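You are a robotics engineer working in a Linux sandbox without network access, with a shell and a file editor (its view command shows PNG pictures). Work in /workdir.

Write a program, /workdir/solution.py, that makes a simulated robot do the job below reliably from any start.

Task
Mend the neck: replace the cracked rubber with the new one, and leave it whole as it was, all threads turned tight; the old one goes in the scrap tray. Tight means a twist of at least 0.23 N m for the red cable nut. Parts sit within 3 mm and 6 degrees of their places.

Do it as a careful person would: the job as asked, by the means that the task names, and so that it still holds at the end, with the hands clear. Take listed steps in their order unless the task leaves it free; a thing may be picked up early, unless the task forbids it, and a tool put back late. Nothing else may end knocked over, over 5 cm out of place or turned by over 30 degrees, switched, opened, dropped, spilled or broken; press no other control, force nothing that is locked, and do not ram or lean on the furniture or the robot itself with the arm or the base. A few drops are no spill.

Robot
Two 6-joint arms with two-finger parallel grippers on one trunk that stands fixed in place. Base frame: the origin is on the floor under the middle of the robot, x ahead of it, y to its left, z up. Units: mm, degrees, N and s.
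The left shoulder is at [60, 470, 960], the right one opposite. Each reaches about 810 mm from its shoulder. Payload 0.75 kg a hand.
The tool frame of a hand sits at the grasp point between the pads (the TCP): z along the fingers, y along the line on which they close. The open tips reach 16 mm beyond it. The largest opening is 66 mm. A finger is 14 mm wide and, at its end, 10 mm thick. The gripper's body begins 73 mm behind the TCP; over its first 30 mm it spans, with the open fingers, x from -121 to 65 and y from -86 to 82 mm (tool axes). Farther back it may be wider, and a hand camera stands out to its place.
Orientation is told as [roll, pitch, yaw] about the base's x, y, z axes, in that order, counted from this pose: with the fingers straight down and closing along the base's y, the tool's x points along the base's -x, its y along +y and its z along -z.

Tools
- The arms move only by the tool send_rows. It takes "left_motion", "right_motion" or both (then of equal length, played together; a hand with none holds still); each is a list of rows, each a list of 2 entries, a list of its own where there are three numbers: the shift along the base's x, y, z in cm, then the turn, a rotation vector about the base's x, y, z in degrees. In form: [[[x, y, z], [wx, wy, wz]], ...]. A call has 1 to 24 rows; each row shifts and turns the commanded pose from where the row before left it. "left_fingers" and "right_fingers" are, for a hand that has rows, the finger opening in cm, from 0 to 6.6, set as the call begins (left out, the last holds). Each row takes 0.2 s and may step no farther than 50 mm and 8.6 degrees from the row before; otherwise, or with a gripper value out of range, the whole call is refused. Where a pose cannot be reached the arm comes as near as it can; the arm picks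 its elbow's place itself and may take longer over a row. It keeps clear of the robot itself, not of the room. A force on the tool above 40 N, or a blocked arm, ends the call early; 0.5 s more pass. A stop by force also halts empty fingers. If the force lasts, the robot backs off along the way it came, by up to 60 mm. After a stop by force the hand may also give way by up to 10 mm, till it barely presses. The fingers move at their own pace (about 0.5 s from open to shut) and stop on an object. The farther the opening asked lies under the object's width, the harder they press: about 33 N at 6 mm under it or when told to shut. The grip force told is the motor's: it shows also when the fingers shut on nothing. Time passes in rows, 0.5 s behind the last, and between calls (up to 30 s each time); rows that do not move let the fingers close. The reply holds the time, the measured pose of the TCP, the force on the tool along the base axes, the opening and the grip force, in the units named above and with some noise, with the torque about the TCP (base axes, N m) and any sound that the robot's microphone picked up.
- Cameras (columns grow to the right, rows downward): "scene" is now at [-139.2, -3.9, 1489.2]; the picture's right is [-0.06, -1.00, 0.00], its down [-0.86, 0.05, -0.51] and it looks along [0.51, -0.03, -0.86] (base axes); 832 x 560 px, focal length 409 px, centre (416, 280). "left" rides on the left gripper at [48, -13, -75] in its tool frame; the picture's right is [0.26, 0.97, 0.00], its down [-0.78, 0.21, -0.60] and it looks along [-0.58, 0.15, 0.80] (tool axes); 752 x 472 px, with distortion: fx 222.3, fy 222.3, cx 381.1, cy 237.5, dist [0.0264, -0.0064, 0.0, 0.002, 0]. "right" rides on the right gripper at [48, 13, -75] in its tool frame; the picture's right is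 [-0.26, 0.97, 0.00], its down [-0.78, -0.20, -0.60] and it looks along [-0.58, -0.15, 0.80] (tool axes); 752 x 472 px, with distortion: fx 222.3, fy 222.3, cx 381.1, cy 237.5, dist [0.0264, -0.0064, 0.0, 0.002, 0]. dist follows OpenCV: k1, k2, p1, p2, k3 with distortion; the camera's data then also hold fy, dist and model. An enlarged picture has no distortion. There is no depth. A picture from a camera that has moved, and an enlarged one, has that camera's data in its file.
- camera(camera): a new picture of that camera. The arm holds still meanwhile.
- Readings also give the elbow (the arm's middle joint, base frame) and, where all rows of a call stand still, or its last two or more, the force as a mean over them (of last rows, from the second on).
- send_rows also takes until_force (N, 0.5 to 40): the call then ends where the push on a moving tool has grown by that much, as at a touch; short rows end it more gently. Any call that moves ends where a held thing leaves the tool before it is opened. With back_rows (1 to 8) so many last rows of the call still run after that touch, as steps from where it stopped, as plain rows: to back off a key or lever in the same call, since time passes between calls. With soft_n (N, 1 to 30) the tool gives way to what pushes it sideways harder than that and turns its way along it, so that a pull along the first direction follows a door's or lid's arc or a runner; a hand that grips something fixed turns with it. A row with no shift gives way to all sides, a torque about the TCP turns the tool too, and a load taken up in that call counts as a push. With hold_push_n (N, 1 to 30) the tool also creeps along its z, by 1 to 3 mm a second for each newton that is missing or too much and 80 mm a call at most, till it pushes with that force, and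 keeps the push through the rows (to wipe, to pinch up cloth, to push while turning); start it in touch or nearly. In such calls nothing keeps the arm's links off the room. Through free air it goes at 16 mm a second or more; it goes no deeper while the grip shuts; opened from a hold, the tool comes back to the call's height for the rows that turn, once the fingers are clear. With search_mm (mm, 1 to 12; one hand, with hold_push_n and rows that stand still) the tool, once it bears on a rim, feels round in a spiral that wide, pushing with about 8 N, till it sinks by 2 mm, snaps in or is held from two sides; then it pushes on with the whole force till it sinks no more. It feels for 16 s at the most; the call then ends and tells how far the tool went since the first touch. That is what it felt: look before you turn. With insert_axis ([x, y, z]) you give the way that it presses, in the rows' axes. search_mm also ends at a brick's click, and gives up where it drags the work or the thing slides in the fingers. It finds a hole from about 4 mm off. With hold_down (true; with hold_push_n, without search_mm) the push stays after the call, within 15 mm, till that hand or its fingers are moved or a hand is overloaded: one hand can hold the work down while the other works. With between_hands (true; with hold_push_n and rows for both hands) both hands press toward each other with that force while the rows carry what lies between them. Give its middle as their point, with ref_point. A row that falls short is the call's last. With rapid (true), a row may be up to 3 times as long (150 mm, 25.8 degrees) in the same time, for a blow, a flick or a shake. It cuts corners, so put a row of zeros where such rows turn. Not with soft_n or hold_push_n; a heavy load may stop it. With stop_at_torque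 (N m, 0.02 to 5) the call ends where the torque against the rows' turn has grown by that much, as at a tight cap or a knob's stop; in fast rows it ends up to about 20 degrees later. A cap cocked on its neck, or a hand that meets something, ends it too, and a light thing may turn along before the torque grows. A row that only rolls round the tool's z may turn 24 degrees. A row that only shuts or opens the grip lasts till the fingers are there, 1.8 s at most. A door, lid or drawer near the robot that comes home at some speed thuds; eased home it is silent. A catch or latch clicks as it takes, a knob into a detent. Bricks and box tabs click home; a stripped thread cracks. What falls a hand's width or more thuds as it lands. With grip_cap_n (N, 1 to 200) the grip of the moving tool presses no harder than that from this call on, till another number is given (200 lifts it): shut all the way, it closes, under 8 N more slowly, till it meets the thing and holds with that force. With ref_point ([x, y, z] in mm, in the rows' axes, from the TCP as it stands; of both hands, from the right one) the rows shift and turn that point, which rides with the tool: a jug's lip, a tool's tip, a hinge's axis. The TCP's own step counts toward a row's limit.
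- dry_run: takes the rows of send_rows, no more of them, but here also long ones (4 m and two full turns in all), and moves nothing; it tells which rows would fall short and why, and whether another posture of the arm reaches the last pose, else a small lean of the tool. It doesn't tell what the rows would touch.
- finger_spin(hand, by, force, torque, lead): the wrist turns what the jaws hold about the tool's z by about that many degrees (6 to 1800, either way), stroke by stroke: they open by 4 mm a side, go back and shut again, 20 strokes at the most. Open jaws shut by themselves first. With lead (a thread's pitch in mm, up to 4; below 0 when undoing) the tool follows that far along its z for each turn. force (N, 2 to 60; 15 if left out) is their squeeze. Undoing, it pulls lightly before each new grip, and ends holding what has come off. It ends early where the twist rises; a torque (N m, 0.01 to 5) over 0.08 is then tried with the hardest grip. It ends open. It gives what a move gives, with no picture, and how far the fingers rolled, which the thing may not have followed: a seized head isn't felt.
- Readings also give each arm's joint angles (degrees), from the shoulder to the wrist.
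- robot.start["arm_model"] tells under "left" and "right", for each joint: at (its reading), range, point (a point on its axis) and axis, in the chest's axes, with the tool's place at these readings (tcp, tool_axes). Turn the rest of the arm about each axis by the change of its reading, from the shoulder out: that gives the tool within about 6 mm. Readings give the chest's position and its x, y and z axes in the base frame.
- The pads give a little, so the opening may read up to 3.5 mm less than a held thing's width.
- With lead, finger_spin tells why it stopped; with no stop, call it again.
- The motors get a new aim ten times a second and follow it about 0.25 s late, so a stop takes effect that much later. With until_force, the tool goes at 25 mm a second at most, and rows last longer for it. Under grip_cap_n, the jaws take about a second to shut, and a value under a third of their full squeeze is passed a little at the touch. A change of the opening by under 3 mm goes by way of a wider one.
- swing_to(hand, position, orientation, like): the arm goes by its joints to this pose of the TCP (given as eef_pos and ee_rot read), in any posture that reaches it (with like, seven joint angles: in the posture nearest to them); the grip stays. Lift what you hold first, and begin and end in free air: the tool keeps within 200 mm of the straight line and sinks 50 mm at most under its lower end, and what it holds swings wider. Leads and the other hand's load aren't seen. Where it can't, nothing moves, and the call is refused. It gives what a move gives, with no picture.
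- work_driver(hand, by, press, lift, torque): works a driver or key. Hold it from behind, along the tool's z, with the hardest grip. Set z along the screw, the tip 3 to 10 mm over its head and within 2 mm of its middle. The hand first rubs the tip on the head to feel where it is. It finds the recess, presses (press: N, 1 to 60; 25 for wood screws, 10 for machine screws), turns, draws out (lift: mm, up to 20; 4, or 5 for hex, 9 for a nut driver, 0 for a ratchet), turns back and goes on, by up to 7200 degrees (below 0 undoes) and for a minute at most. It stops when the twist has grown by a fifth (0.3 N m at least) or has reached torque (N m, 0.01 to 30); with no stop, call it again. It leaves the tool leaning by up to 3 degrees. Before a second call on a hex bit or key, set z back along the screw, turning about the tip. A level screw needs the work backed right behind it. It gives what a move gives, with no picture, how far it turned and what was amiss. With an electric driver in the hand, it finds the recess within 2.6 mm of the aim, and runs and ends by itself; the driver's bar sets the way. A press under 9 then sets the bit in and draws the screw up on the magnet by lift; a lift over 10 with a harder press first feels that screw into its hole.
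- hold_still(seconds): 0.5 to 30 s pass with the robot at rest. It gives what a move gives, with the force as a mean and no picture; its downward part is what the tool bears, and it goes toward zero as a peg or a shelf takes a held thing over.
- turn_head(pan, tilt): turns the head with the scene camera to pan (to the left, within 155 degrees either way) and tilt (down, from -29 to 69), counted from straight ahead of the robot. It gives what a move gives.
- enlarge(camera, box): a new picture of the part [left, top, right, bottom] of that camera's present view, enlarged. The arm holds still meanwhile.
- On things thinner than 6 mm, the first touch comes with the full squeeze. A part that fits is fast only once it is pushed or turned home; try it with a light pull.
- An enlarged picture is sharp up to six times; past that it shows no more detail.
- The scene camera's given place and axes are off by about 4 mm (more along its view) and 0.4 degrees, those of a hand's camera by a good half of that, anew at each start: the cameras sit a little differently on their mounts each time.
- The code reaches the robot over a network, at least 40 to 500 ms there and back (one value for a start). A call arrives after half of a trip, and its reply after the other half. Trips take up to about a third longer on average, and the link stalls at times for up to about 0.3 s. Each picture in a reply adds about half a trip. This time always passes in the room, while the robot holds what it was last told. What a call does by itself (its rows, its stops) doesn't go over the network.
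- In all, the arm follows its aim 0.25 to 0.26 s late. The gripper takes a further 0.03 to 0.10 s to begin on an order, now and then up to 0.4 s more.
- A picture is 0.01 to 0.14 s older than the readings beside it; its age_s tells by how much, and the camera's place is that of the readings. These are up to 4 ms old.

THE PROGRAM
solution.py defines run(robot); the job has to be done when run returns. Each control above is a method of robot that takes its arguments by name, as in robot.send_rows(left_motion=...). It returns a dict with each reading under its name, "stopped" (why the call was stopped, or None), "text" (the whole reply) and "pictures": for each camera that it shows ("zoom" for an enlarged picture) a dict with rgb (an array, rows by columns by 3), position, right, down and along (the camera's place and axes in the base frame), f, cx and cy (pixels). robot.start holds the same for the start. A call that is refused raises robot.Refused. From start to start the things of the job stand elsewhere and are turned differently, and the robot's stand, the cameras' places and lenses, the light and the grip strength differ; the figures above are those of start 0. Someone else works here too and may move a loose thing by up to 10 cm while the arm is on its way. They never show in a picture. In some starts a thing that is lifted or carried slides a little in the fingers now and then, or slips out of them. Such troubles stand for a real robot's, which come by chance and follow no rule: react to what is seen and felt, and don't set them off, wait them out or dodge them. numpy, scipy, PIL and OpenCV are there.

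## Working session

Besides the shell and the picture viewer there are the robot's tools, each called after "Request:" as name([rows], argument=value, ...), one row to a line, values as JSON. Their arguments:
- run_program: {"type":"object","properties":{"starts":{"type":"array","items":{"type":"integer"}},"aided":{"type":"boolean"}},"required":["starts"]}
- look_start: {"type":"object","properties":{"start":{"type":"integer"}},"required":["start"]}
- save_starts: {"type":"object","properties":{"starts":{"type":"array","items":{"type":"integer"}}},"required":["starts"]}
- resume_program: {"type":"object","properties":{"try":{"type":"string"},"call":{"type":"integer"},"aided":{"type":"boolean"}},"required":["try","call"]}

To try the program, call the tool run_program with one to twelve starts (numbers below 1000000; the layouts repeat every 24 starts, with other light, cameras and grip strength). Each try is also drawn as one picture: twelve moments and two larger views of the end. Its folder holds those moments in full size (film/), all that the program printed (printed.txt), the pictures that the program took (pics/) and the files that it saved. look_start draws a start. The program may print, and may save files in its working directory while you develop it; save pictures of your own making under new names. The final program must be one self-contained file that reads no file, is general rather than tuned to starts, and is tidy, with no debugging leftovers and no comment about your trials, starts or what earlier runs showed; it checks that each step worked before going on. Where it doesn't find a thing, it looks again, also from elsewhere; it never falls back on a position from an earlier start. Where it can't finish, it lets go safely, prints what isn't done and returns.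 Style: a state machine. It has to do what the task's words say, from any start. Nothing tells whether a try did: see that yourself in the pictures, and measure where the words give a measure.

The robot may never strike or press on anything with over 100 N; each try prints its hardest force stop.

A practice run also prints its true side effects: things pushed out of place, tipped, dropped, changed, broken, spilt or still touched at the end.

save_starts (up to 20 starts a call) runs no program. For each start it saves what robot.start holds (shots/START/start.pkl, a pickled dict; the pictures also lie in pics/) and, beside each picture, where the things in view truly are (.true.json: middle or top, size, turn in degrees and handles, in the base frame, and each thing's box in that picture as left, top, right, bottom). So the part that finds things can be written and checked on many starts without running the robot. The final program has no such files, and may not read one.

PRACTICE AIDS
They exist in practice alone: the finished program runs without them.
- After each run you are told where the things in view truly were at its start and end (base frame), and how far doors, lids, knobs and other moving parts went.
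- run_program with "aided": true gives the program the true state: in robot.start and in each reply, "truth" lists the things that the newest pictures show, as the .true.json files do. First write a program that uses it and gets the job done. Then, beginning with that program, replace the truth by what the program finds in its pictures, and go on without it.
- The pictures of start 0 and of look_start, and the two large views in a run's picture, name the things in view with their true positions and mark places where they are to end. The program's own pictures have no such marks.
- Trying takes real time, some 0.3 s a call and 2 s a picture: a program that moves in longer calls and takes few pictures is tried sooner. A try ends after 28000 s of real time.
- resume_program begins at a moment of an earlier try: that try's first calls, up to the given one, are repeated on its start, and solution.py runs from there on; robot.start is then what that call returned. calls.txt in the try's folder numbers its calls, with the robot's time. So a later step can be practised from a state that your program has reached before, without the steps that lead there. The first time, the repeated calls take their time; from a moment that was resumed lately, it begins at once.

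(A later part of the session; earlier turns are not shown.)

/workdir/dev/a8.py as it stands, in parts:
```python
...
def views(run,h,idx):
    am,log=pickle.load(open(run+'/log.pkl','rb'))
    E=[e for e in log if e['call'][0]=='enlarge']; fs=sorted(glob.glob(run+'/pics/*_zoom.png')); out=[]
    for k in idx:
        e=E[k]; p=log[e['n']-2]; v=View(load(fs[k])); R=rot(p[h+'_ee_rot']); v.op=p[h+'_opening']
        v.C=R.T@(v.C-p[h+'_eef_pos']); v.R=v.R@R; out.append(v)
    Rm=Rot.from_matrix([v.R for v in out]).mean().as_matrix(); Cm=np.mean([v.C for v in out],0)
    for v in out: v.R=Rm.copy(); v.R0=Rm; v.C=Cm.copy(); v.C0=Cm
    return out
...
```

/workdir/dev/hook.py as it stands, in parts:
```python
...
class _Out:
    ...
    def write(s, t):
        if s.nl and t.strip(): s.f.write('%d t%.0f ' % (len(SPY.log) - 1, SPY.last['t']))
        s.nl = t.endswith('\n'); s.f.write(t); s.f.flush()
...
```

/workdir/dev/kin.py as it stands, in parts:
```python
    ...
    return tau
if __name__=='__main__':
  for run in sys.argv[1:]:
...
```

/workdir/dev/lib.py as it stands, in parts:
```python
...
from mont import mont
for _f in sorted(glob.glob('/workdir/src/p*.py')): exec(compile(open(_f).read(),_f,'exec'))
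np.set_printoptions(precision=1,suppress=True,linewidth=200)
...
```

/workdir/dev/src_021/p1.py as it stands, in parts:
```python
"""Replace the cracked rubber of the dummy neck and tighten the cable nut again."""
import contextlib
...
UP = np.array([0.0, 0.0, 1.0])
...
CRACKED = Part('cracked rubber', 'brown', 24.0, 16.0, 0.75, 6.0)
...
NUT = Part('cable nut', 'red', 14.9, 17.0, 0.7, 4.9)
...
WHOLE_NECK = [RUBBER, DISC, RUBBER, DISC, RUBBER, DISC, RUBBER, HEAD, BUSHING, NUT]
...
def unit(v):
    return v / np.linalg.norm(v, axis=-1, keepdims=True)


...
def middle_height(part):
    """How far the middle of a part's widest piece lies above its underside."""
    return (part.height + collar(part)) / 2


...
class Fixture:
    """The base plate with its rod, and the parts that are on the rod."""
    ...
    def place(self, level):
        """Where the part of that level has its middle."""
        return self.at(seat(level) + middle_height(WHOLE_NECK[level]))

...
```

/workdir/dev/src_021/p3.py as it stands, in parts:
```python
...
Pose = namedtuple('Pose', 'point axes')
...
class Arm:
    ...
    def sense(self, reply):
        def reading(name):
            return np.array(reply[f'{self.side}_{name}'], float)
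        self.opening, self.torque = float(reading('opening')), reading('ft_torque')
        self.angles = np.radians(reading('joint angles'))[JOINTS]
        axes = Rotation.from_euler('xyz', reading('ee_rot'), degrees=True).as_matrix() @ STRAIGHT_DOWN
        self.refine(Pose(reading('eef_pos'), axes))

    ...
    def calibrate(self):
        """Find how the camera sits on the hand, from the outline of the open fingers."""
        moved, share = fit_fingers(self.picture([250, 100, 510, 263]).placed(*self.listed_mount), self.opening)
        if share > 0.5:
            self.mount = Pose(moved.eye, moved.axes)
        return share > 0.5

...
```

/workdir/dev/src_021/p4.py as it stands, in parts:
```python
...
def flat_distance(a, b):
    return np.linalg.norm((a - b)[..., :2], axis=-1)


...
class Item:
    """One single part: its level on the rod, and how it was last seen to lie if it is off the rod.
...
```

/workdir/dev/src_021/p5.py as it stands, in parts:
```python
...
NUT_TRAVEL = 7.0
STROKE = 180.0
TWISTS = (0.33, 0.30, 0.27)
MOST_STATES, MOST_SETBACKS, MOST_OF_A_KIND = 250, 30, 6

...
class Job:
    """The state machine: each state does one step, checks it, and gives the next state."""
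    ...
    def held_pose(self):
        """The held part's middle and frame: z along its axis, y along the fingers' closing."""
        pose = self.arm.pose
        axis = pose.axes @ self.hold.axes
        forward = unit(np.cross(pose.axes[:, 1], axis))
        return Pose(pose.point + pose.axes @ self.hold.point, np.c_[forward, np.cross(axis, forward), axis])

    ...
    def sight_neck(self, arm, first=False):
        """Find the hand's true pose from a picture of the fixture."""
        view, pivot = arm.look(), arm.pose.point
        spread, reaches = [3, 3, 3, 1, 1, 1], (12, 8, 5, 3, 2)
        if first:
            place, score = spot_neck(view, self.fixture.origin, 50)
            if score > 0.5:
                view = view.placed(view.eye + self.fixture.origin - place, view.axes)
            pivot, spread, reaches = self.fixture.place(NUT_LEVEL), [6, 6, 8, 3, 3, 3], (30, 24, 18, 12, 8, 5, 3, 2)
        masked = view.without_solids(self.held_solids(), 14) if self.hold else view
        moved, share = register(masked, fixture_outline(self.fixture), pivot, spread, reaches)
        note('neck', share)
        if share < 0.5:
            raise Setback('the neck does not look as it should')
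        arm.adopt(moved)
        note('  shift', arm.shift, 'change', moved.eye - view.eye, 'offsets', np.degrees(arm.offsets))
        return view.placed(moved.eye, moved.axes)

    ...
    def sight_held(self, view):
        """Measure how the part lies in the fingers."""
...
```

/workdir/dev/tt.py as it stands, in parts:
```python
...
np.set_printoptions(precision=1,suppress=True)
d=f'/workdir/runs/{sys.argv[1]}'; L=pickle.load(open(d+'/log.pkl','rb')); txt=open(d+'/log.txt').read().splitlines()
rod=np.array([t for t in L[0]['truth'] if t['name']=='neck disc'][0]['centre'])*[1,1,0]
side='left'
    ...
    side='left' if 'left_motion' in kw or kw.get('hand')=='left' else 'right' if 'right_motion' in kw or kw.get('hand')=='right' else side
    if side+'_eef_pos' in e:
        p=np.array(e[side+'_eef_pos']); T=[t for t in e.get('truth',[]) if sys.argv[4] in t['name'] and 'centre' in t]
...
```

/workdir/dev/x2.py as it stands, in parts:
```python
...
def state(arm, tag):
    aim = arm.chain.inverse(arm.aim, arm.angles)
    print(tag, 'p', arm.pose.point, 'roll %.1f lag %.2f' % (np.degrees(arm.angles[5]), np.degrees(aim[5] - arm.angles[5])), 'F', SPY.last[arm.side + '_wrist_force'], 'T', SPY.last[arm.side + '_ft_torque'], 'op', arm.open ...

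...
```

View /workdir/m.png

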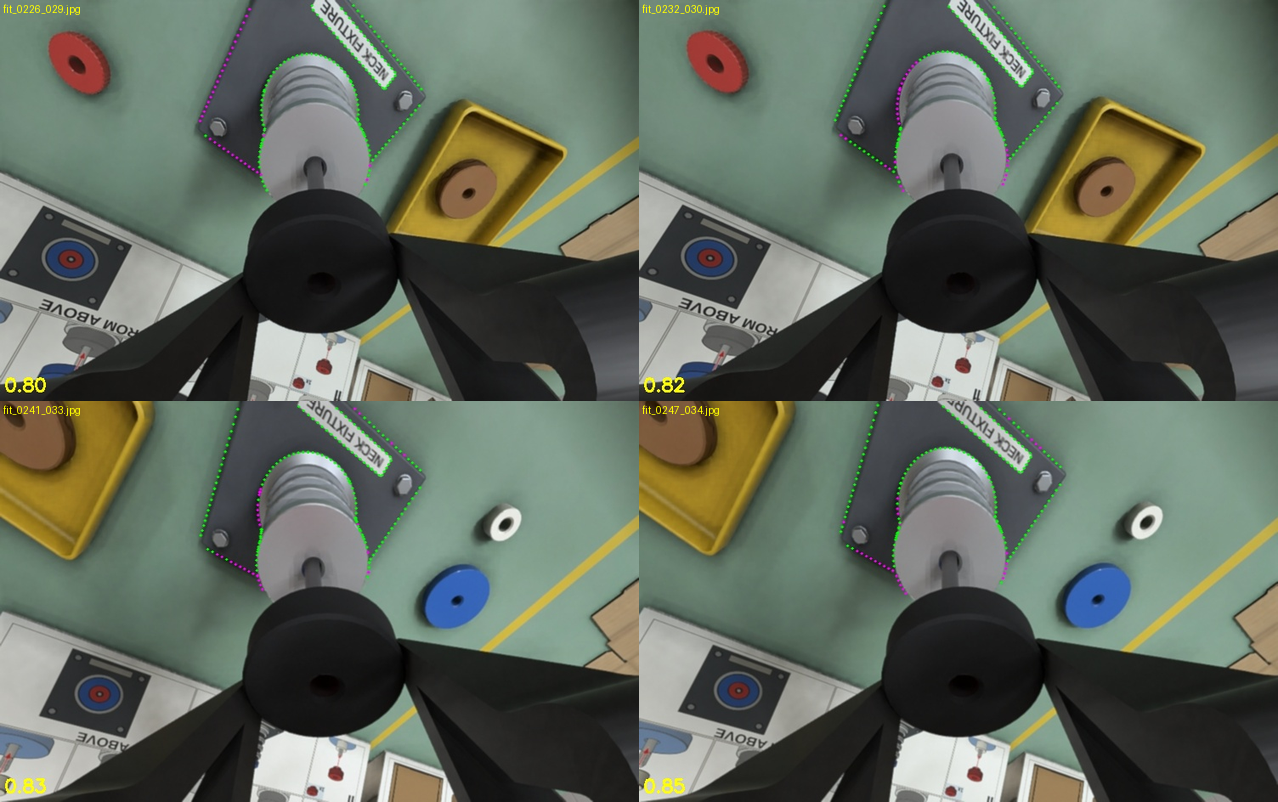

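```bash
cd /workdir && cat > /tmp/v.py <<'E'
import glob,re,numpy as np
np.set_printoptions(precision=1,suppress=True,linewidth=250)
for d in sorted(glob.glob('runs/021_start*')):
    out=[];state=''
    for l in open(d+'/log.txt'):
        if '==' in l: state=l.split()[-1]
        if ' shift ' in l:
            ch=[float(x) for x in l.split('change [')[1].split(']')[0].split()]
            out.append('%s%+.1f'%(state[0].upper() if state!='put_on' else 'p',ch[2]))
    print(d[-7:],' '.join(out[2:]))
E
python3 /tmp/v.py; ls runs/021_start41/pics | head -5;  ls runs/021_start41/pics | wc -l; head -c 600 runs/021_start41/calls.txt
```

```text
start26 U-0.1 T-0.6 T+0.3 T-0.0 T+0.1 T+0.1 p+0.1 p+0.4 p-0.3 p+0.6 p-0.4 p+0.1 p-0.4 p+0.2 p-0.2 p-0.1 p+0.0 p+0.0 T+0.2 C+0.1
start28 U-0.1 T-0.6 T+0.0 T+0.4 T-0.1 T-0.1 T-0.2 p+0.3 p+0.6 p-0.2 p+0.2 p-0.2 p+0.0 p-0.4 p+0.2 p+0.0 p-0.4 p+0.1 p-0.2 T-0.0 C+0.6
start30 U-0.0 T-0.5 T+0.1 T+0.1 T-0.3 T-0.1 T+0.4 p-0.2 p+0.7 p-0.5 p+0.4 p-0.1 p-0.1 p-0.5 p+0.4 p+0.2 p-0.3 p-0.2 p+0.1 T+0.1 C+0.3
start31 U-0.2 T-0.8 T+0.2 T+0.1 T+0.6 T-0.5 T+0.1 T-0.9 p+0.3 p+0.3 p-0.1 p-0.6 p-0.0 p-0.0 p-0.1 p+0.2 p+0.8 p-0.3 p+0.3 p+0.1 T+0.1 C+0.1
start33 U-0.1 T-0.4 T-0.1 T+0.2 T+0.1 T+0.1 T-1.0 p-0.1 p-0.5 p+0.1 p+0.6 p-0.1 p-0.3 p-0.3 p-0.0 p-0.0 p+0.1 p+0.1 p-0.0 T-0.1 C+0.6
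start35 U-0.3 T-0.4 T-0.0 T+0.3 T+0.6 T-0.7 p-0.4 p-0.1 p+0.2 p-0.9 p+0.8 p-1.1 p-3.9 p-0.3 p+0.3 p+5.6 p-0.2 p+0.1 p-0.1 p-0.5 p-0.0 p-0.3 T-0.1 C+1.4
start37 U+0.2 T-1.1 T+0.1 T+0.4 T-0.4 T-0.1 p-0.1 p+1.8 p-2.1 p+0.1 p+0.5 p-0.4 p+0.8 p-0.7 p+0.5 p-0.0 p-0.7 p+0.0 p+0.2 T-0.1 C+0.6
start38 U+0.0 T-0.6 T+0.0 T+0.1 T-0.1 T-0.2 p-0.2 p+0.4 p-0.3 p+0.3 p-0.7 p+0.9 p-0.9 p+0.6 p-0.0 p-0.2 p-0.2 p+0.0 T+0.0 C+1.7
start41 U-0.0 T-0.8 T+0.2 T+0.2 T+0.4 T-1.1 T+0.6 p+0.2 p-0.3 p-0.0 p-0.6 p-3.1 p+0.6 p-0.2 p-0.1 p+3.5 p-0.7 p+0.4 p-0.1 p-0.1 p+0.0 p+0.1 T+0.1 C+1.3
start42 U-0.1 T-0.6 T+0.2 T+0.0 T-0.1 T+0.2 T-0.4 p+0.3 p-0.8 p+0.1 p+0.4 p-0.2 p+0.2 p-0.3 p+0.0 p-0.2 p-0.0 p-0.0 p+0.0 T+0.2 C+1.3
start44 U+0.1 T-0.9 T+0.4 T-0.1 T+0.2 T-0.7 p+0.2 p-0.2 p-0.2 p+0.6 p+0.2 p-0.0 p-0.9 p+0.4 p-0.0 p-0.2 p+0.3 p+0.1 T-0.1 C+1.7
start46 U+0.0 T-0.7 T-0.0 T+0.4 T-0.2 T-0.5 p-0.2 p+1.2 p-0.4 p+0.2 p-0.4 p+0.2 p-1.0 p+0.9 p-0.2 p-0.0 p-0.2 p+0.2 T+0.0 C+0.5
000_left.json
000_left.png
000_right.json
000_right.png
000_scene.json
106
1 1.4 s swing_to
2 5.3 s send_rows
3 6.2 s swing_to
4 8.6 s send_rows
5 10.0 s turn_head
6 10.2 s camera
7 11.1 s enlarge
8 13.3 s send_rows
9 14.2 s swing_to
10 19.3 s send_rows
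11 19.5 s enlarge
12 20.3 s enlarge
13 21.7 s send_rows
14 26.6 s send_rows
15 27.5 s swing_to
16 31.6 s send_rows
17 31.8 s enlarge
18 32.4 s enlarge
19 33.8 s swing_to
20 35.5 s send_rows
21 36.6 s send_rows
22 36.8 s enlarge
23 39.2 s send_rows
24 41.3 s send_rows
25 42.2 s send_rows
26 44.4 s send_rows
27 45.5 s send_rows
28 47.9 s send_rows
29 49.0 s send_rows
30 52.0 s send_rows
31 53.7 s send_rows
32 56.0 s sen
```

```bash
cd /workdir && ls runs/021_start41/pics | grep png | tr '\n' ' ' | cut -c1-500; echo; grep -c "enlarge" runs/021_start41/calls.txt; grep "enlarge\|camera" runs/021_start41/calls.txt | head -12 | tr '\n' ';'; cat runs/021_start41/pics/$(ls runs/021_start41/pics | grep zoom.json | head -1); head -24 runs/021_start41/log.txt | cut -c1-150
```

```text
000_left.png 000_right.png 000_scene.png 007_scene.png 008_zoom.png 013_zoom.png 014_zoom.png 020_zoom.png 022_zoom.png 026_zoom.png 105_zoom.png 115_zoom.png 122_zoom.png 131_zoom.png 138_zoom.png 147_zoom.png 154_zoom.png 165_zoom.png 178_zoom.png 180_zoom.png 181_zoom.png 187_zoom.png 193_zoom.png 199_zoom.png 211_zoom.png 217_zoom.png 227_zoom.png 233_zoom.png 239_zoom.png 249_zoom.png 257_zoom.png 268_zoom.png 273_zoom.png 281_zoom.png 287_zoom.png 294_zoom.png 300_zoom.png 310_zoom.png 315

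49
6 10.2 s camera;7 11.1 s enlarge;11 19.5 s enlarge;12 20.3 s enlarge;17 31.8 s enlarge;18 32.4 s enlarge;22 36.8 s enlarge;85 156.4 s enlarge;93 173.2 s enlarge;99 183.8 s enlarge;107 200.6 s enlarge;113 212.2 s enlarge;{"position": [-129.2, 0.0, 1501.2], "right": [-0.0001, -1.0, 0.0], "down": [-0.7661, 0.0001, -0.6427], "along": [0.6427, -0.0001, -0.7661], "f": 966.6, "cx": 257.4, "cy": 167.8, "age_s": 0.08}0 t0 == survey
7 t10 survey [ 386. -128.    0.] -0.03 0.87 1.0
7 t10 tray [ 424.5 -271.5    0. ] 90 0.96
7 t10 spot rubber [492.5 -93.5 740. ] 0.96
7 t10 == calibrate
12 t19 neck 0.84
12 t19   shift [7.3 1.9 0. ] change [11.7 -3.3  0.4] offsets [ 0.   0.   0.   0.5  1.6 -2.8]
18 t32 neck 0.83
18 t32   shift [ 3.2 -3.6  1.6] change [ 6.7 -5.5  3.1] offsets [-1.2 -0.  -0.   3.4  1.  -0.3]
18 t32 nut lean 0
18 t32 == plan
18 t32 == undo_nut
22 t37 neck 0.85
22 t37   shift [ 3.2 -3.2  1.6] change [-0.   0.3 -0. ] offsets [-1.2 -0.  -0.   3.3  1.  -0.3]
22 t37 top cable nut [-0. -0. -0.] 0.92 1.0
28 t48 turn 179.39 0.6 [ 0.6 -0.7 -1.6] -0.08 False
32 t56 turn 179.57 1.23 [ 0.7 -0.6 -1.1] -0.02 False
36 t64 turn 179.58 1.85 [ 0.4 -0.7 -1.7] -0.03 False
40 t71 turn 179.56 2.47 [ 0.8 -0.5 -1.2] -0.04 False
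44 t78 turn 179.39 3.09 [ 0.4 -0.4 -0.8] -0.03 False
48 t86 turn 179.48 3.72 [ 0.2 -0.3 -1. ] -0.06 False
52 t93 turn 179.3 4.34 [ 0.7 -0.9 -1.2] -0.04 False
56 t100 turn 179.5 4.96 [ 0.7 -0.5  0.7] -0.05 False
60 t108 turn 179.45 5.59 [ 1.  -0.9 -0.2] -0.02 False
```

```bash
cd /workdir && cat > dev/replay.py <<'E'
# offline replay of the neck sightings of a run, with other priors; prints held-part errors against the truth
import glob,json,pickle,sys,os
for _f in sorted(glob.glob('/workdir/src/p*.py')): exec(compile(open(_f).read(),_f,'exec'))
np.set_printoptions(precision=1,suppress=True,linewidth=220)
def note(*a): pass
def load(f):
    j=json.load(open(f.replace('.png','.json'))); j['rgb']=cv2.imread(f)[:,:,::-1].copy(); return j
BY={p.name:p for p in WHOLE_NECK+[CRACKED]}
def replay(d):
    L=pickle.load(open(d+'/log.pkl','rb')); txt=open(d+'/log.txt').read().splitlines()
    files=dict(zip([i for i,e in enumerate(L) if e['call'][0]=='enlarge'],sorted(glob.glob(d+'/pics/*_zoom.png'))))
    class R:
        start=dict(L[0]); start['pictures']={c:load(f'{d}/pics/000_{c}.png') for c in ('left','right')}; c=0
        def enlarge(s,camera,box): return {'pictures':{'zoom':load(files[s.c])}}
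    r=R(); job=Job(r); sv=[l for l in txt if 'survey [' in l][0]
    o=np.array([float(x) for x in sv.split('[')[1].split(']')[0].split()]); yaw=float(sv.split(']')[1].split()[0])
    rod=np.array([t for t in L[0]['truth'] if t['name']=='neck disc'][0]['centre'])*[1,1,0]
    job.fixture=Fixture(o,yaw,WHOLE_NECK); notes={}
    for l in txt: notes.setdefault(int(l.split()[0]),[]).append(l.split(None,2)[2])
    arms={a.side:a for a in job.arms}; first=set(); last={}; out=[]; pick=None; truth={}
    for c,e in enumerate(L):
        r.c=c; N=notes.get(c,[])
        for a in job.arms:
            if a.side+'_eef_pos' in e: a.sense(e)
        for t in e.get('truth') or []:
            if 'centre' in t and flat_distance(np.array(t['centre']),rod)<2 and t['centre'][2]<906 and abs(t['centre'][2]-900)>0: pass
        for n in N:
            if n.startswith('pick '):
                pt=np.array([float(x) for x in n.split('[')[1].split(']')[0].split()]); lean=np.radians(float(n.split(']')[1].split()[0]))
                pick=BY[n[5:n.index('[')].strip()],Pose(pt,-np.array([np.sin(lean),0,np.cos(lean)]))
        if e['call'][0]!='enlarge' or e['call'][1]['camera']=='scene': continue
        arm=job.arm=arms[e['call'][1]['camera']]
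        if e['call'][1]['box']==[250,100,510,263]: arm.calibrate(); continue
        if not any(n.startswith('neck ') for n in N): continue
        T=[t for t in e['truth'] if 'centre' in t]
        tops=[t['centre'][2] for t in T if flat_distance(np.array(t['centre']),rod)<2.5 and t['centre'][2]<906]
        count=sum(job.fixture.place(k)[2]<max(tops)+3 for k in range(10)); parts=list(WHOLE_NECK)
        if any(t['name']=='cracked rubber' and flat_distance(np.array(t['centre']),rod)<3 for t in T): parts[4]=CRACKED
        job.fixture.parts=parts[:count]
        held=any(n.startswith('held ') for n in N); job.hold=pick[1] if held else None; job.item=Item(pick[0],0) if held else None
        try: view=job.sight_neck(arm,arm.side not in first)
        except Setback as s: print(c,s); continue
        first.add(arm.side)
        if held:
            job.sight_held(view); m=job.held_pose().point-o
            t=min(T,key=lambda t:np.linalg.norm(t['centre']-rod-m)); err=m-(t['centre']-rod)
            if pick[0] is NUT: err[2]-=middle_height(NUT)-8.5
            away=unit((o-arm.chain.shoulder)*[1,1,0]); out.append((c,arm.side,pick[0].name,count,np.array([err@away,err@np.cross(UP,away),err[2]])))
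    return out
if __name__=='__main__':
    if len(sys.argv)>2: exec(sys.argv[2])
    E=[]
    for d in sorted(glob.glob('/workdir/runs/'+sys.argv[1])):
        for c,side,name,count,err in replay(d):
            E.append(err)
            if np.linalg.norm(err[:2])>1.6 or abs(err[2])>2.5: print(d[-7:],c,side,name,count,err)
    E=np.array(E); np.set_printoptions(precision=2); print(len(E),'mean',E.mean(0),'sd',E.std(0))
E
time python3 dev/replay.py '021_*'
```

```text
start26 222 left rubber 6 [ 1.7 -0.1 -0.5]
start30 289 left rubber 6 [ 1.9  0.1 -0.5]
start30 352 left cable nut 9 [ 2.   0.4 -1.4]
start31 297 right cable nut 9 [ 1.7  0.1 -0.4]
start33 215 left neck disc 5 [-1.3 -1.7 -0.1]
start33 258 left head plate 7 [-0.7 -1.6  0.8]
12 the neck does not look as it should
start35 232 right rubber 6 [-1.4 -0.7 -3.7]
start35 238 right rubber 6 [-2.1 -0.8 -5.1]
start35 244 right rubber 6 [-2.  -0.6 -4.7]
start37 185 right rubber 4 [ 4.3 -1.9  0.2]
start41 241 right rubber 6 [-1.  -0.9 -3.2]
start41 247 right rubber 6 [-1.5 -1.2 -2.5]
start41 253 right rubber 6 [-1.7 -1.3 -3. ]
start41 259 right rubber 6 [-1.3 -1.2 -2.5]
start42 204 left neck disc 5 [-2.2  0.7  0.4]
start46 205 left neck disc 5 [ 0.5 -1.7  0.3]
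80 mean [ 0.08 -0.1  -0.48] sd [1.11 0.68 1.09]
real	1m34.608s
user	1m27.778s
sys	0m6.196s
```

```bash
cd /workdir && grep -m2 " neck 0" runs/021_start35/log.txt; python3 - <<'E'
p='src/p5.py'; s=open(p).read()
s=s.replace("spread, reaches = [3, 3, 3, 1, 1, 1], (12, 8, 5, 3, 2)","spread, reaches = HELD_SPREAD if self.hold else EMPTY_SPREAD, (12, 8, 5, 3, 2)")
s=s.replace("STROKE = 180.0\n","STROKE = 180.0\nHELD_SPREAD = EMPTY_SPREAD = [3, 3, 3, 1, 1, 1]\n")
open(p,'w').write(s)
E
(python3 dev/replay.py '021_*' 'HELD_SPREAD=[.3,.3,.1,.1,.1,.1]' > /tmp/a.txt; python3 dev/replay.py '021_*' 'HELD_SPREAD=[.1,.1,.05,.03,.03,.03]' > /tmp/c.txt) & python3 dev/replay.py '021_*' 'HELD_SPREAD=EMPTY_SPREAD=[.3,.3,.1,.1,.1,.1]' > /tmp/b.txt; python3 dev/replay.py '021_*' 'HELD_SPREAD=[.01,.01,.01,.001,.001,.001]' > /tmp/d.txt; wait; tail -n 12 /tmp/[abcd].txt
```

```text
12 t19 neck 0.83
18 t30 neck 0.9
==> /tmp/a.txt <==
start26 222 left rubber 6 [ 2.  -0.  -0.3]
start30 289 left rubber 6 [ 1.9  0.  -0.4]
start30 352 left cable nut 9 [ 1.9  0.4 -1.2]
start31 297 right cable nut 9 [ 1.8  0.1 -0.6]
start33 215 left neck disc 5 [-1.2 -1.7 -0.2]
start33 258 left head plate 7 [-0.7 -1.6  1.1]
12 the neck does not look as it should
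start37 227 left rubber 6 [ 1.7 -0.1 -0.7]
start42 204 left neck disc 5 [-2.1  0.7  0.4]
start46 205 left neck disc 5 [ 0.3 -1.8  0.7]
start46 225 left rubber 6 [ 1.7  0.4 -0.9]
80 mean [ 0.16  0.02 -0.08] sd [0.88 0.59 0.52]

==> /tmp/b.txt <==
start30 352 left cable nut 9 [ 1.7  0.2 -0.9]
start31 297 right cable nut 9 [ 1.6  0.1 -0.3]
start33 258 left head plate 7 [-0.6 -1.5  0.8]
12 the neck does not look as it should
80 mean [ 0.17  0.03 -0.09] sd [0.72 0.49 0.45]

==> /tmp/c.txt <==
start31 297 right cable nut 9 [ 1.8  0.1 -0.6]
start33 215 left neck disc 5 [-1.2 -1.7 -0.2]
start33 258 left head plate 7 [-0.7 -1.6  1.1]
12 the neck does not look as it should
179 the neck does not look as it should
185 the neck does not look as it should
start37 227 left rubber 6 [ 1.7 -0.1 -0.7]
start42 204 left neck disc 5 [-2.1  0.7  0.4]
start44 233 right rubber 6 [-0.2  1.7 -0.5]
start46 205 left neck disc 5 [ 0.3 -1.8  0.7]
start46 225 left rubber 6 [ 1.7  0.3 -0.9]
78 mean [ 0.15  0.04 -0.08] sd [0.88 0.6  0.54]

==> /tmp/d.txt <==
start33 258 left head plate 7 [-0.8 -1.6  1.1]
12 the neck does not look as it should
179 the neck does not look as it should
185 the neck does not look as it should
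start37 227 left rubber 6 [ 1.9 -0.  -0.7]
180 the neck does not look as it should
start41 329 right cable nut 9 [-1.4 -0.8 -0.8]
start42 204 left neck disc 5 [-2.   0.7  0.4]
start44 233 right rubber 6 [-0.1  1.7 -0.5]
start46 205 left neck disc 5 [ 0.2 -1.9  0.7]
start46 225 left rubber 6 [ 1.7  0.4 -0.9]
76 mean [ 0.15  0.04 -0.05] sd [0.91 0.62 0.51]
```

```bash
cd /workdir && cat mk.sh && wc -l src/*.py && cat src/p1.py src/p3.py
```

```text
#!/bin/bash
# ./mk.sh final | ./mk.sh [extra files]
cd /workdir
if [ "$1" = final ]; then cat src/p*.py > solution.py; else cat src/p*.py "$@" dev/hook.py > solution.py; fi
python3 -m py_compile solution.py
  132 src/p1.py
  454 src/p2.py
  344 src/p3.py
  265 src/p4.py
  628 src/p5.py
 1823 total
"""Replace the cracked rubber of the dummy neck and tighten the cable nut again."""
import contextlib
import copy
import functools
import itertools
from collections import Counter, namedtuple

import cv2
import numpy as np
from scipy.spatial.transform import Rotation

# ---------------------------------------------------------------- the things (mm)

UP = np.array([0.0, 0.0, 1.0])
TABLE = 740.0
PLATE_TOP = 752.0
FIRST_SEAT = 772.0
ROD_TIP = 902.0
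ROD_RADIUS = 4.0
PITCH = 1.25
BORE = 4.45

Part = namedtuple('Part', 'name colour radius height chamfer mouth')
RUBBER = Part('rubber', 'black', 24.0, 16.0, 0.75, 6.0)
CRACKED = Part('cracked rubber', 'brown', 24.0, 16.0, 0.75, 6.0)
DISC = Part('neck disc', 'metal', 28.5, 9.0, 0.2, 6.0)
HEAD = Part('head plate', 'blue', 28.5, 12.0, 0.4, 6.0)
BUSHING = Part('bushing', 'white', 11.0, 14.0, 0.4, 6.0)
NUT = Part('cable nut', 'red', 14.9, 17.0, 0.7, 4.9)
NUT_COLLAR, COLLAR_RADIUS, COLLAR_MOUTH = 6.5, 8.6, 5.4
WHOLE_NECK = [RUBBER, DISC, RUBBER, DISC, RUBBER, DISC, RUBBER, HEAD, BUSHING, NUT]

TRAY_HALF = np.array([50.0, 60.0])
TRAY_FLOOR, TRAY_TOP = 744.0, 765.0

# Usual colour of each surface, then how much its brightness and its hue vary.
COLOURS = dict(mat=((113, 138, 122), 0.25, 0.045), plate=((68, 68, 76), 0.14, 0.045),
               metal=((150, 150, 150), 0.3, 0.045), white=((185, 183, 180), 0.2, 0.045),
               black=((32, 32, 33), 0.16, 0.045), blue=((40, 75, 150), 0.3, 0.12),
               red=((150, 45, 40), 0.3, 0.12), brown=((100, 76, 46), 0.25, 0.1),
               yellow=((158, 135, 40), 0.3, 0.12))

Solid = namedtuple('Solid', 'base axis radius height colour')


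def unit(v):
    return v / np.linalg.norm(v, axis=-1, keepdims=True)


def turn(vector):
    return Rotation.from_rotvec(vector).as_matrix()


def turn_vector(matrix):
    return Rotation.from_matrix(matrix).as_rotvec()


def about_z(degrees):
    return turn(UP * np.radians(degrees))


def collar(part):
    return NUT_COLLAR if part is NUT else 0.0


def middle_height(part):
    """How far the middle of a part's widest piece lies above its underside."""
    return (part.height + collar(part)) / 2


def depth_below(part, rise):
    """How far a part reaches down from that middle, where its axis has this upward component."""
    level = np.sqrt(np.maximum(1 - rise ** 2, 0))
    rim = part.radius * level + (part.height - middle_height(part)) * np.abs(rise)
    return np.maximum(rim, COLLAR_RADIUS * level + middle_height(part) * rise)


def solids_of(part, middle, axis=UP):
    """The cylinders that make up a part."""
    base, low = middle - middle_height(part) * axis, part.chamfer + collar(part)
    solids = [Solid(base + low * axis, axis, part.radius, part.height - part.chamfer - low, part.colour)]
    if part is NUT:
        solids.append(Solid(base, axis, COLLAR_RADIUS, NUT_COLLAR, part.colour))
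    return solids


def seat(level):
    """Height at which the part of that level rests, counted from the bottom of the neck."""
    return FIRST_SEAT + sum(part.height for part in WHOLE_NECK[:level])


class Fixture:
    """The base plate with its rod, and the parts that are on the rod."""

    def __init__(self, xy, yaw, parts):
        self.origin = np.array([xy[0], xy[1], 0.0])
        self.axes = about_z(yaw)
        self.parts = list(parts)

    def at(self, height):
        return self.origin + height * UP

    def place(self, level):
        """Where the part of that level has its middle."""
        return self.at(seat(level) + middle_height(WHOLE_NECK[level]))

    def solids(self):
        solids = [Solid(self.at(759.0), UP, 34.1, 0.8, 'metal'), Solid(self.at(760.0), UP, 29.0, 12.0, 'metal')]
        for level, part in enumerate(self.parts):
            solids += solids_of(part, self.place(level))
        top = seat(len(self.parts))
        if top < ROD_TIP - 10:
            solids.append(Solid(self.at(top), UP, ROD_RADIUS, ROD_TIP - 4 - top, 'metal'))
        return solids

    def plate_edges(self, eye):
        """Outline of the base plate and of its label."""
        groups = []
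        for quarter in range(4):
            out, along = (self.axes @ about_z(90 * quarter)).T[:2]
            near = (eye - self.origin) @ out > 60
            middle = self.at(TABLE) + 59.4 * out if near else self.at(750.1) + 60.2 * out
            groups.append((*segment(middle - 55 * along, middle + 55 * along, out, 30), 'plate'))
        corners = np.array([[-54.7, -32.2, 0], [-43.6, -32.2, 0], [-43.6, 32.2, 0], [-54.7, 32.2, 0]])
        corners = self.at(PLATE_TOP) + corners @ self.axes.T
        for a, b, count in zip(corners, np.roll(corners, -1, 0), (5, 20, 5, 20)):
            groups.append((*segment(a, b, np.cross(unit(b - a), UP), count), 'white'))
        return groups

    def on_plate(self, points):
        return np.abs((points - self.origin) @ self.axes)[:, :2].max(1) < 60


# ---------------------------------------------------------------- the head and the arms

TIP = 15.4
FULL_OPENING = 66.0
SPARE_REACH = 6.0
STRAIGHT_DOWN = np.diag([-1.0, 1.0, -1.0])
JOINTS = [0, 1, 3, 4, 5, 6]
STILL = [[0, 0, 0], [0, 0, 0]]
READING_ERRORS = np.r_[np.radians([1.3, 0.2, 0.2, 5, 2, 1.2]), 6, 6, 4]

Pose = namedtuple('Pose', 'point axes')


class Setback(Exception):
    """A step did not work out."""


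def between(a, b, share):
    return Pose(a.point + share * (b.point - a.point), turn(share * turn_vector(b.axes @ a.axes.T)) @ a.axes)


def gap(a, b):
    """The shift and the turn, in mm and degrees, that lead from pose a to pose b."""
    return b.point - a.point, np.degrees(turn_vector(b.axes @ a.axes.T))


def mismatch(a, b):
    """The same as six numbers, in mm and radians."""
    return np.r_[b.point - a.point, turn_vector(b.axes @ a.axes.T)]


def box_points(x, y, heights):
    return np.array([[a, b, c] for a in np.linspace(*x, 7) for b in np.linspace(*y, 7) for c in heights])


def finger_corners(opening, side, z):
    """A finger's section at z in the tool frame: pad front, pad back, outer back, outer front."""
    back, inner = TIP - z, opening / 2
    outer = inner + 1.66 + 0.447 * back
    x0, x1 = -1.7 - 0.111 * back, 8.4 + 0.197 * back
    return np.array([[x0, side * inner, z], [x1, side * inner, z], [x1, side * outer, z], [x0, side * outer, z]])


def fit_fingers(view, opening):
    """A view in the tool frame, moved till the fingers' outline fits, and the share of it that is confirmed."""
    groups = []
    for side in (1, -1):
        tip, root = finger_corners(opening, side, TIP), finger_corners(opening, side, -4.0)
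        groups += [(*segment(tip[0], tip[1], np.array([0, -side, 1.0]), 14), 'black'),
                   (*segment(tip[2], root[2], np.array([1.0, side, 1]), 20), 'black')]
    edges = edges_of(view, groups)
    shifts = combinations(*[np.arange(-7, 7.1, 0.7)] * 3)
    pixels = view.pixel(edges.points - shifts[:, None])
    inner, outer = (view.colours(pixels + by * edges.normals).max(2) < 85 for by in (-4, 4))
    shift = shifts[((inner & ~outer).mean(1) - 0.002 * (shifts ** 2).sum(1)).argmax()]
    return register(view.placed(view.eye + shift, view.axes), lambda v: edges_of(v, groups), view.eye + shift,
                    [2.5, 2.5, 2.5, 0.3, 0.3, 0.3], (10, 7, 5, 3, 2))


class Chain:
    """The kinematics of one arm."""

    def __init__(self, model, chest, chest_axes):
        self.zero = np.radians(model['at'])[JOINTS]
        self.limits = np.radians(model['range'])[JOINTS]
        self.points = chest + np.array(model['point'])[JOINTS] @ chest_axes
        self.axes = unit(np.array(model['axis'])[JOINTS] @ chest_axes)
        tool = Rotation.from_matrix((np.array(model['tool_axes']) @ chest_axes).T).as_matrix()
        self.tool = Pose(chest + np.array(model['tcp']) @ chest_axes, tool)
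        self.shoulder, elbow, wrist = self.points[[1, 2, 4]]
        self.upper, self.lower = np.linalg.norm(elbow - self.shoulder), np.linalg.norm(wrist - elbow)
        self.hand = np.linalg.norm(self.tool.point - wrist)

    def forward(self, angles):
        swing, shift, points, axes = np.eye(3), np.zeros(3), [], []
        for point, axis, joint in zip(self.points, self.axes, turn(self.axes * (angles - self.zero)[:, None])):
            points.append(swing @ point + shift)
            axes.append(swing @ axis)
            shift, swing = shift + swing @ (point - joint @ point), swing @ joint
        tip = swing @ self.tool.point + shift
        return Pose(tip, swing @ self.tool.axes), np.c_[np.cross(axes, tip - np.array(points)), axes].T

    def inverse(self, pose, angles):
        for _ in range(25):
            now, jacobian = self.forward(angles)
            step = np.linalg.solve(jacobian, mismatch(now, pose))
            angles = angles + step * 0.3 / max(np.abs(step).max(), 0.3)
            if np.abs(step).max() < 1e-4:
                break
        return angles

    def wrist(self, pose):
        return pose.point - self.hand * pose.axes[:, 2]

    def spare_reach(self, pose):
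        return self.upper + self.lower - np.linalg.norm(self.wrist(pose) - self.shoulder)

    def wrist_bend(self, pose):
        """How far the hand points down from the forearm's line; near 0 the wrist cannot steer."""
        reach = self.wrist(pose) - self.shoulder
        distance, away = np.linalg.norm(reach), unit(reach * [1, 1, 0])
        inner = np.arccos(min((self.lower ** 2 + distance ** 2 - self.upper ** 2) / (2 * self.lower * distance), 1))
        hand = np.arctan2(-pose.axes[2, 2], pose.axes[:, 2] @ away)
        return np.degrees(hand - inner + np.arcsin(reach[2] / distance))


def enlarged(robot, camera, box):
    return View(robot.enlarge(camera=camera, box=[int(edge) for edge in box])['pictures']['zoom'])


class Head:
    """The head's camera, turned one way."""

    def __init__(self, robot, pan, tilt):
        robot.turn_head(pan=pan, tilt=tilt)
        self.robot, self.whole = robot, View(robot.camera(camera='scene')['pictures']['scene'])

    def look(self, box):
        return enlarged(self.robot, 'scene', box).placed(self.whole.eye, self.whole.axes)

    def look_at(self, point):
        return self.look(self.whole.box_round(point))

    def look_round(self, centre):
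        """A view of the table round a place."""
        corners = self.whole.pixel(centre + box_points((-230, 280), (-330, 330), [TABLE]))
        size = self.whole.labels.shape[::-1]
        return self.look(np.r_[np.clip(corners.min(0), 0, size), np.clip(corners.max(0), 0, size)])

    def adopt(self, view):
        self.whole = self.whole.placed(view.eye, view.axes)


class Arm:
    """One arm. Poses given to it and taken from it are true ones, as its camera has found them.

    Each joint's reading is off by a constant. The joints also sag and stick, so every aim leads
    the joint by an amount that is learnt on the way.
    """

    def __init__(self, robot, side):
        start = robot.start
        self.robot, self.side = robot, side
        self.chain = Chain(start['arm_model'][side], np.array(start['chest position']), np.array(start['chest axes']))
        self.offsets, self.shift = np.zeros(6), np.zeros(3)
        self.lead = np.radians([0, -0.9, -0.45, 0.05, -0.15, 0, 0.15, 0.8, 0.35, 0.1, 0.2, 0.18])
        self.doubt = np.diag(np.radians([0.1, 0.3, 0.3, 0.1, 0.2, 0.1, 0.05, 0.15, 0.1, 0.05, 0.07, 0.07]) ** 2)
        self.sense(start)
        self.aim = None
        self.lens = View(start['pictures'][side])
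        self.listed_mount = Pose((self.lens.eye - self.read.point) @ self.read.axes, self.lens.axes @ self.read.axes)
        self.mount = self.listed_mount

    def sense(self, reply):
        def reading(name):
            return np.array(reply[f'{self.side}_{name}'], float)
        self.opening, self.torque = float(reading('opening')), reading('ft_torque')
        self.angles = np.radians(reading('joint angles'))[JOINTS]
        axes = Rotation.from_euler('xyz', reading('ee_rot'), degrees=True).as_matrix() @ STRAIGHT_DOWN
        self.refine(Pose(reading('eef_pos'), axes))

    def refine(self, read):
        """Make the joint angles agree with the tool's pose as it is read, which is told more finely."""
        pose, jacobian = self.chain.forward(self.angles)
        weight = np.r_[[1 / 0.1] * 3, [1 / np.radians(0.05)] * 3]
        system = np.r_[jacobian * weight[:, None], np.eye(6) / np.radians(0.04)]
        step = np.linalg.lstsq(system, np.r_[mismatch(pose, read) * weight, np.zeros(6)], rcond=None)[0]
        self.read, self.angles = read, self.angles + step

    @property
    def pose(self):
        point, axes = self.chain.forward(self.angles + self.offsets)[0]
        return Pose(point + self.shift, axes)

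    def unshifted(self, pose):
        return Pose(pose.point - self.shift, pose.axes)

    def spare_reach(self, pose):
        return self.chain.spare_reach(self.unshifted(pose))

    def reaches(self, pose):
        """Whether the arm can work at that pose and a little above it."""
        above = Pose(pose.point + 25 * UP, pose.axes)
        return self.spare_reach(above) > 2 * SPARE_REACH and self.chain.wrist_bend(pose) > 15

    def eased(self, pose):
        """The pose with as much more lean as the arm needs to reach it."""
        hinge = np.cross(unit((pose.point - self.chain.shoulder) * [1, 1, 0]), UP)
        for _ in range(20):
            lack = SPARE_REACH - self.spare_reach(pose)
            if lack < 0.1:
                return pose
            pose = Pose(pose.point, turn(hinge * lack / self.chain.hand) @ pose.axes)
        raise Setback('the place is out of reach')

    def facing(self, point, lean, yaw=0.0):
        """Tool axes that lean away from the shoulder, with the pads upright."""
        away = point - self.chain.shoulder
        return about_z(np.degrees(np.arctan2(away[1], away[0])) + yaw) @ turn([0, -np.radians(lean), 0]) @ STRAIGHT_DOWN

    def yaw(self, pose):
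        """How far a pose is turned anticlockwise from facing away from the shoulder."""
        across = pose.axes[:, 1] @ self.facing(pose.point, 0)
        return np.degrees(np.arctan2(across[0], across[1]))

    def anchor(self):
        """Make the robot's commanded pose known, where the arm stands."""
        angles = self.angles + self.lead[:6]
        aim = self.chain.forward(angles)[0]
        euler = Rotation.from_matrix(aim.axes @ STRAIGHT_DOWN).as_euler('xyz', degrees=True)
        try:
            self.sense(self.robot.swing_to(hand=self.side, position=aim.point.tolist(), orientation=euler.tolist(),
                                           like=np.insert(np.degrees(angles), 2, 0).tolist()))
            self.aim = aim
        except self.robot.Refused:
            self.aim = self.aim or self.read

    def send(self, aims, rapid=False, **options):
        """Run the commanded pose through aims."""
        limit = 2.9 if rapid else 0.97
        poses = [self.aim]
        for aim in aims:
            shift, twist = gap(poses[-1], aim)
            count = int(max(np.linalg.norm(shift) / 50, np.linalg.norm(twist) / 8.6) / limit) + 1
            poses += [between(poses[-1], aim, (k + 1) / count) for k in range(count)]
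        for first in range(0, len(poses) - 1, 24):
            batch = poses[first:first + 25]
            rows = [[(shift / 10).tolist(), twist.tolist()] for shift, twist in map(gap, batch, batch[1:])]
            reply = self.robot.send_rows(**{f'{self.side}_motion': rows}, rapid=rapid, **options)
            self.sense(reply)
            self.aim = batch[-1]
            if reply['stopped']:
                self.aim = None
                raise Setback(reply['stopped'])

    def follow(self, path, free=True, **options):
        """Take the tool through a list of poses. Only a free move tells about sag and friction."""
        if self.aim is None:
            self.anchor()
        start = angles = turned_at = self.angles
        least = np.radians([0.03, 0.04, 0.05, 0.08, 0.08, 0.1])
        signs, aims = np.zeros(6), []
        for pose in path:
            angles = self.chain.inverse(self.unshifted(self.eased(pose)), angles + self.offsets) - self.offsets
            moves = np.abs(angles - turned_at) > least
            signs = np.where(moves, np.sign(angles - turned_at), signs)
            turned_at = np.where(moves, angles, turned_at)
            aims.append(angles + self.lead[:6] + signs * self.lead[6:])
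        poses = [self.chain.forward(aim)[0] for aim in aims + [angles + self.lead[:6]]]
        self.send(poses[:-1] + [poses[-2]] * 2 + poses[-1:], **options)
        travel = np.degrees(np.abs(self.angles - start)[:5].max())
        self.doubt += np.diag(np.radians([0.01, 0.03, 0.03, 0.01, 0.02, 0.01] + [0.005] * 6) ** 2) * (1 + travel)
        if free and signs.any():
            self.learn(aims[-1] - self.angles, signs)

    def learn(self, lag, signs):
        """Kalman update of each joint's sag and dead band from how far it fell short."""
        moved = signs != 0
        model = np.c_[np.eye(6), np.diag(signs)][moved]
        scatter = np.linalg.inv(self.chain.forward(self.angles)[1])[moved] * np.r_[[0.7] * 3, [np.radians(0.05)] * 3]
        noise = scatter @ scatter.T + np.eye(moved.sum()) * np.radians(0.06) ** 2
        gain = self.doubt @ model.T @ np.linalg.inv(model @ self.doubt @ model.T + noise)
        self.lead += gain @ np.clip(lag[moved] - model @ self.lead, -0.03, 0.03)
        self.doubt -= gain @ model @ self.doubt

    def move(self, goal, speed=130.0, free=True, **options):
        """Go straight to a pose, easing in and out."""
        start = self.pose
        shift, twist = gap(start, goal)
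        rows = int(max(np.linalg.norm(shift) / (0.2 * speed), np.linalg.norm(twist) / 5.5) * 1.3) + 1
        shares = np.linspace(0, 1, rows + 1)[1:]
        shares = shares - 0.3 * np.sin(2 * np.pi * shares) / np.pi
        self.follow([between(start, goal, share) for share in shares], free, **options)

    def settle(self, goal, within, speed):
        """Go to a pose and correct till the tool is that near to it; twice as much is let pass in height."""
        for _ in range(4):
            self.move(goal, speed)
            if np.linalg.norm((goal.point - self.pose.point) * [1, 1, 0.5]) < within:
                break

    def wriggle(self, goal, radius):
        """Go slowly to a pose while the wrist makes small circles, so that a hole's chamfer finds its peg."""
        start, rows, path = self.pose, 20, []
        for row in range(1, rows + 1):
            pose, size = between(start, goal, row / rows), radius * min(row, rows - row, 2) / 2
            swing = turn(size / self.chain.hand * np.array([np.cos(row), np.sin(row), 0]))
            wrist = self.chain.wrist(pose)
            path.append(Pose(wrist + swing @ (pose.point - wrist), swing @ pose.axes))
        self.follow(path, free=False)

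    def roll(self, degrees, pace, twist):
        """Turn the last joint alone, anticlockwise from above. Tells whether that twist has stopped it."""
        aim, angles = self.aim, np.linspace(0, degrees, int(abs(degrees) / pace) + 2)[1:]
        try:
            self.send([Pose(aim.point, aim.axes @ about_z(-angle)) for angle in angles], rapid=True, stop_at_torque=twist)
        except Setback as stop:
            if 'torque' not in str(stop):
                raise
            return True
        return False

    def fingers(self, opening):
        self.sense(self.robot.send_rows(**{f'{self.side}_motion': [STILL], f'{self.side}_fingers': opening / 10}))

    def picture(self, box):
        """An enlarged picture of the hand's camera, with the pose that the motors read at that moment."""
        view = enlarged(self.robot, self.side, box)
        axes = view.axes.T @ self.listed_mount.axes
        self.refine(Pose(view.eye - axes @ self.listed_mount.point, axes))
        return view

    def mounted(self, view):
        """A view of the hand's camera, placed in the true frame."""
        pose = self.pose
        return view.placed(pose.point + pose.axes @ self.mount.point, self.mount.axes @ pose.axes.T)

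    def look(self, box=(140, 0, 620, 300)):
        """A view from the hand, with the fingers left out."""
        view = self.picture(box).placed(*self.mount)
        for side in (1, -1):
            view = view.without(np.r_[finger_corners(self.opening, side, TIP), finger_corners(self.opening, side, -45)])
        return self.mounted(view)

    def look_at(self, point):
        return self.look(self.mounted(self.lens).box_round(point))

    def calibrate(self):
        """Find how the camera sits on the hand, from the outline of the open fingers."""
        moved, share = fit_fingers(self.picture([250, 100, 510, 263]).placed(*self.listed_mount), self.opening)
        if share > 0.5:
            self.mount = Pose(moved.eye, moved.axes)
        return share > 0.5

    def adopt(self, view):
        """Take the camera's place in a view that was fitted to the fixture as true, with the likeliest reading errors."""
        axes = view.axes.T @ self.mount.axes
        true = Pose(view.eye - axes @ self.mount.point, axes)
        for _ in range(3):
            pose, jacobian = self.chain.forward(self.angles + self.offsets)
            miss = mismatch(pose, true) + jacobian @ self.offsets
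            errors = READING_ERRORS * np.linalg.lstsq(np.c_[jacobian, np.eye(6, 3)] * READING_ERRORS, miss, rcond=None)[0]
            self.offsets, self.shift = errors[:6], errors[6:]
```

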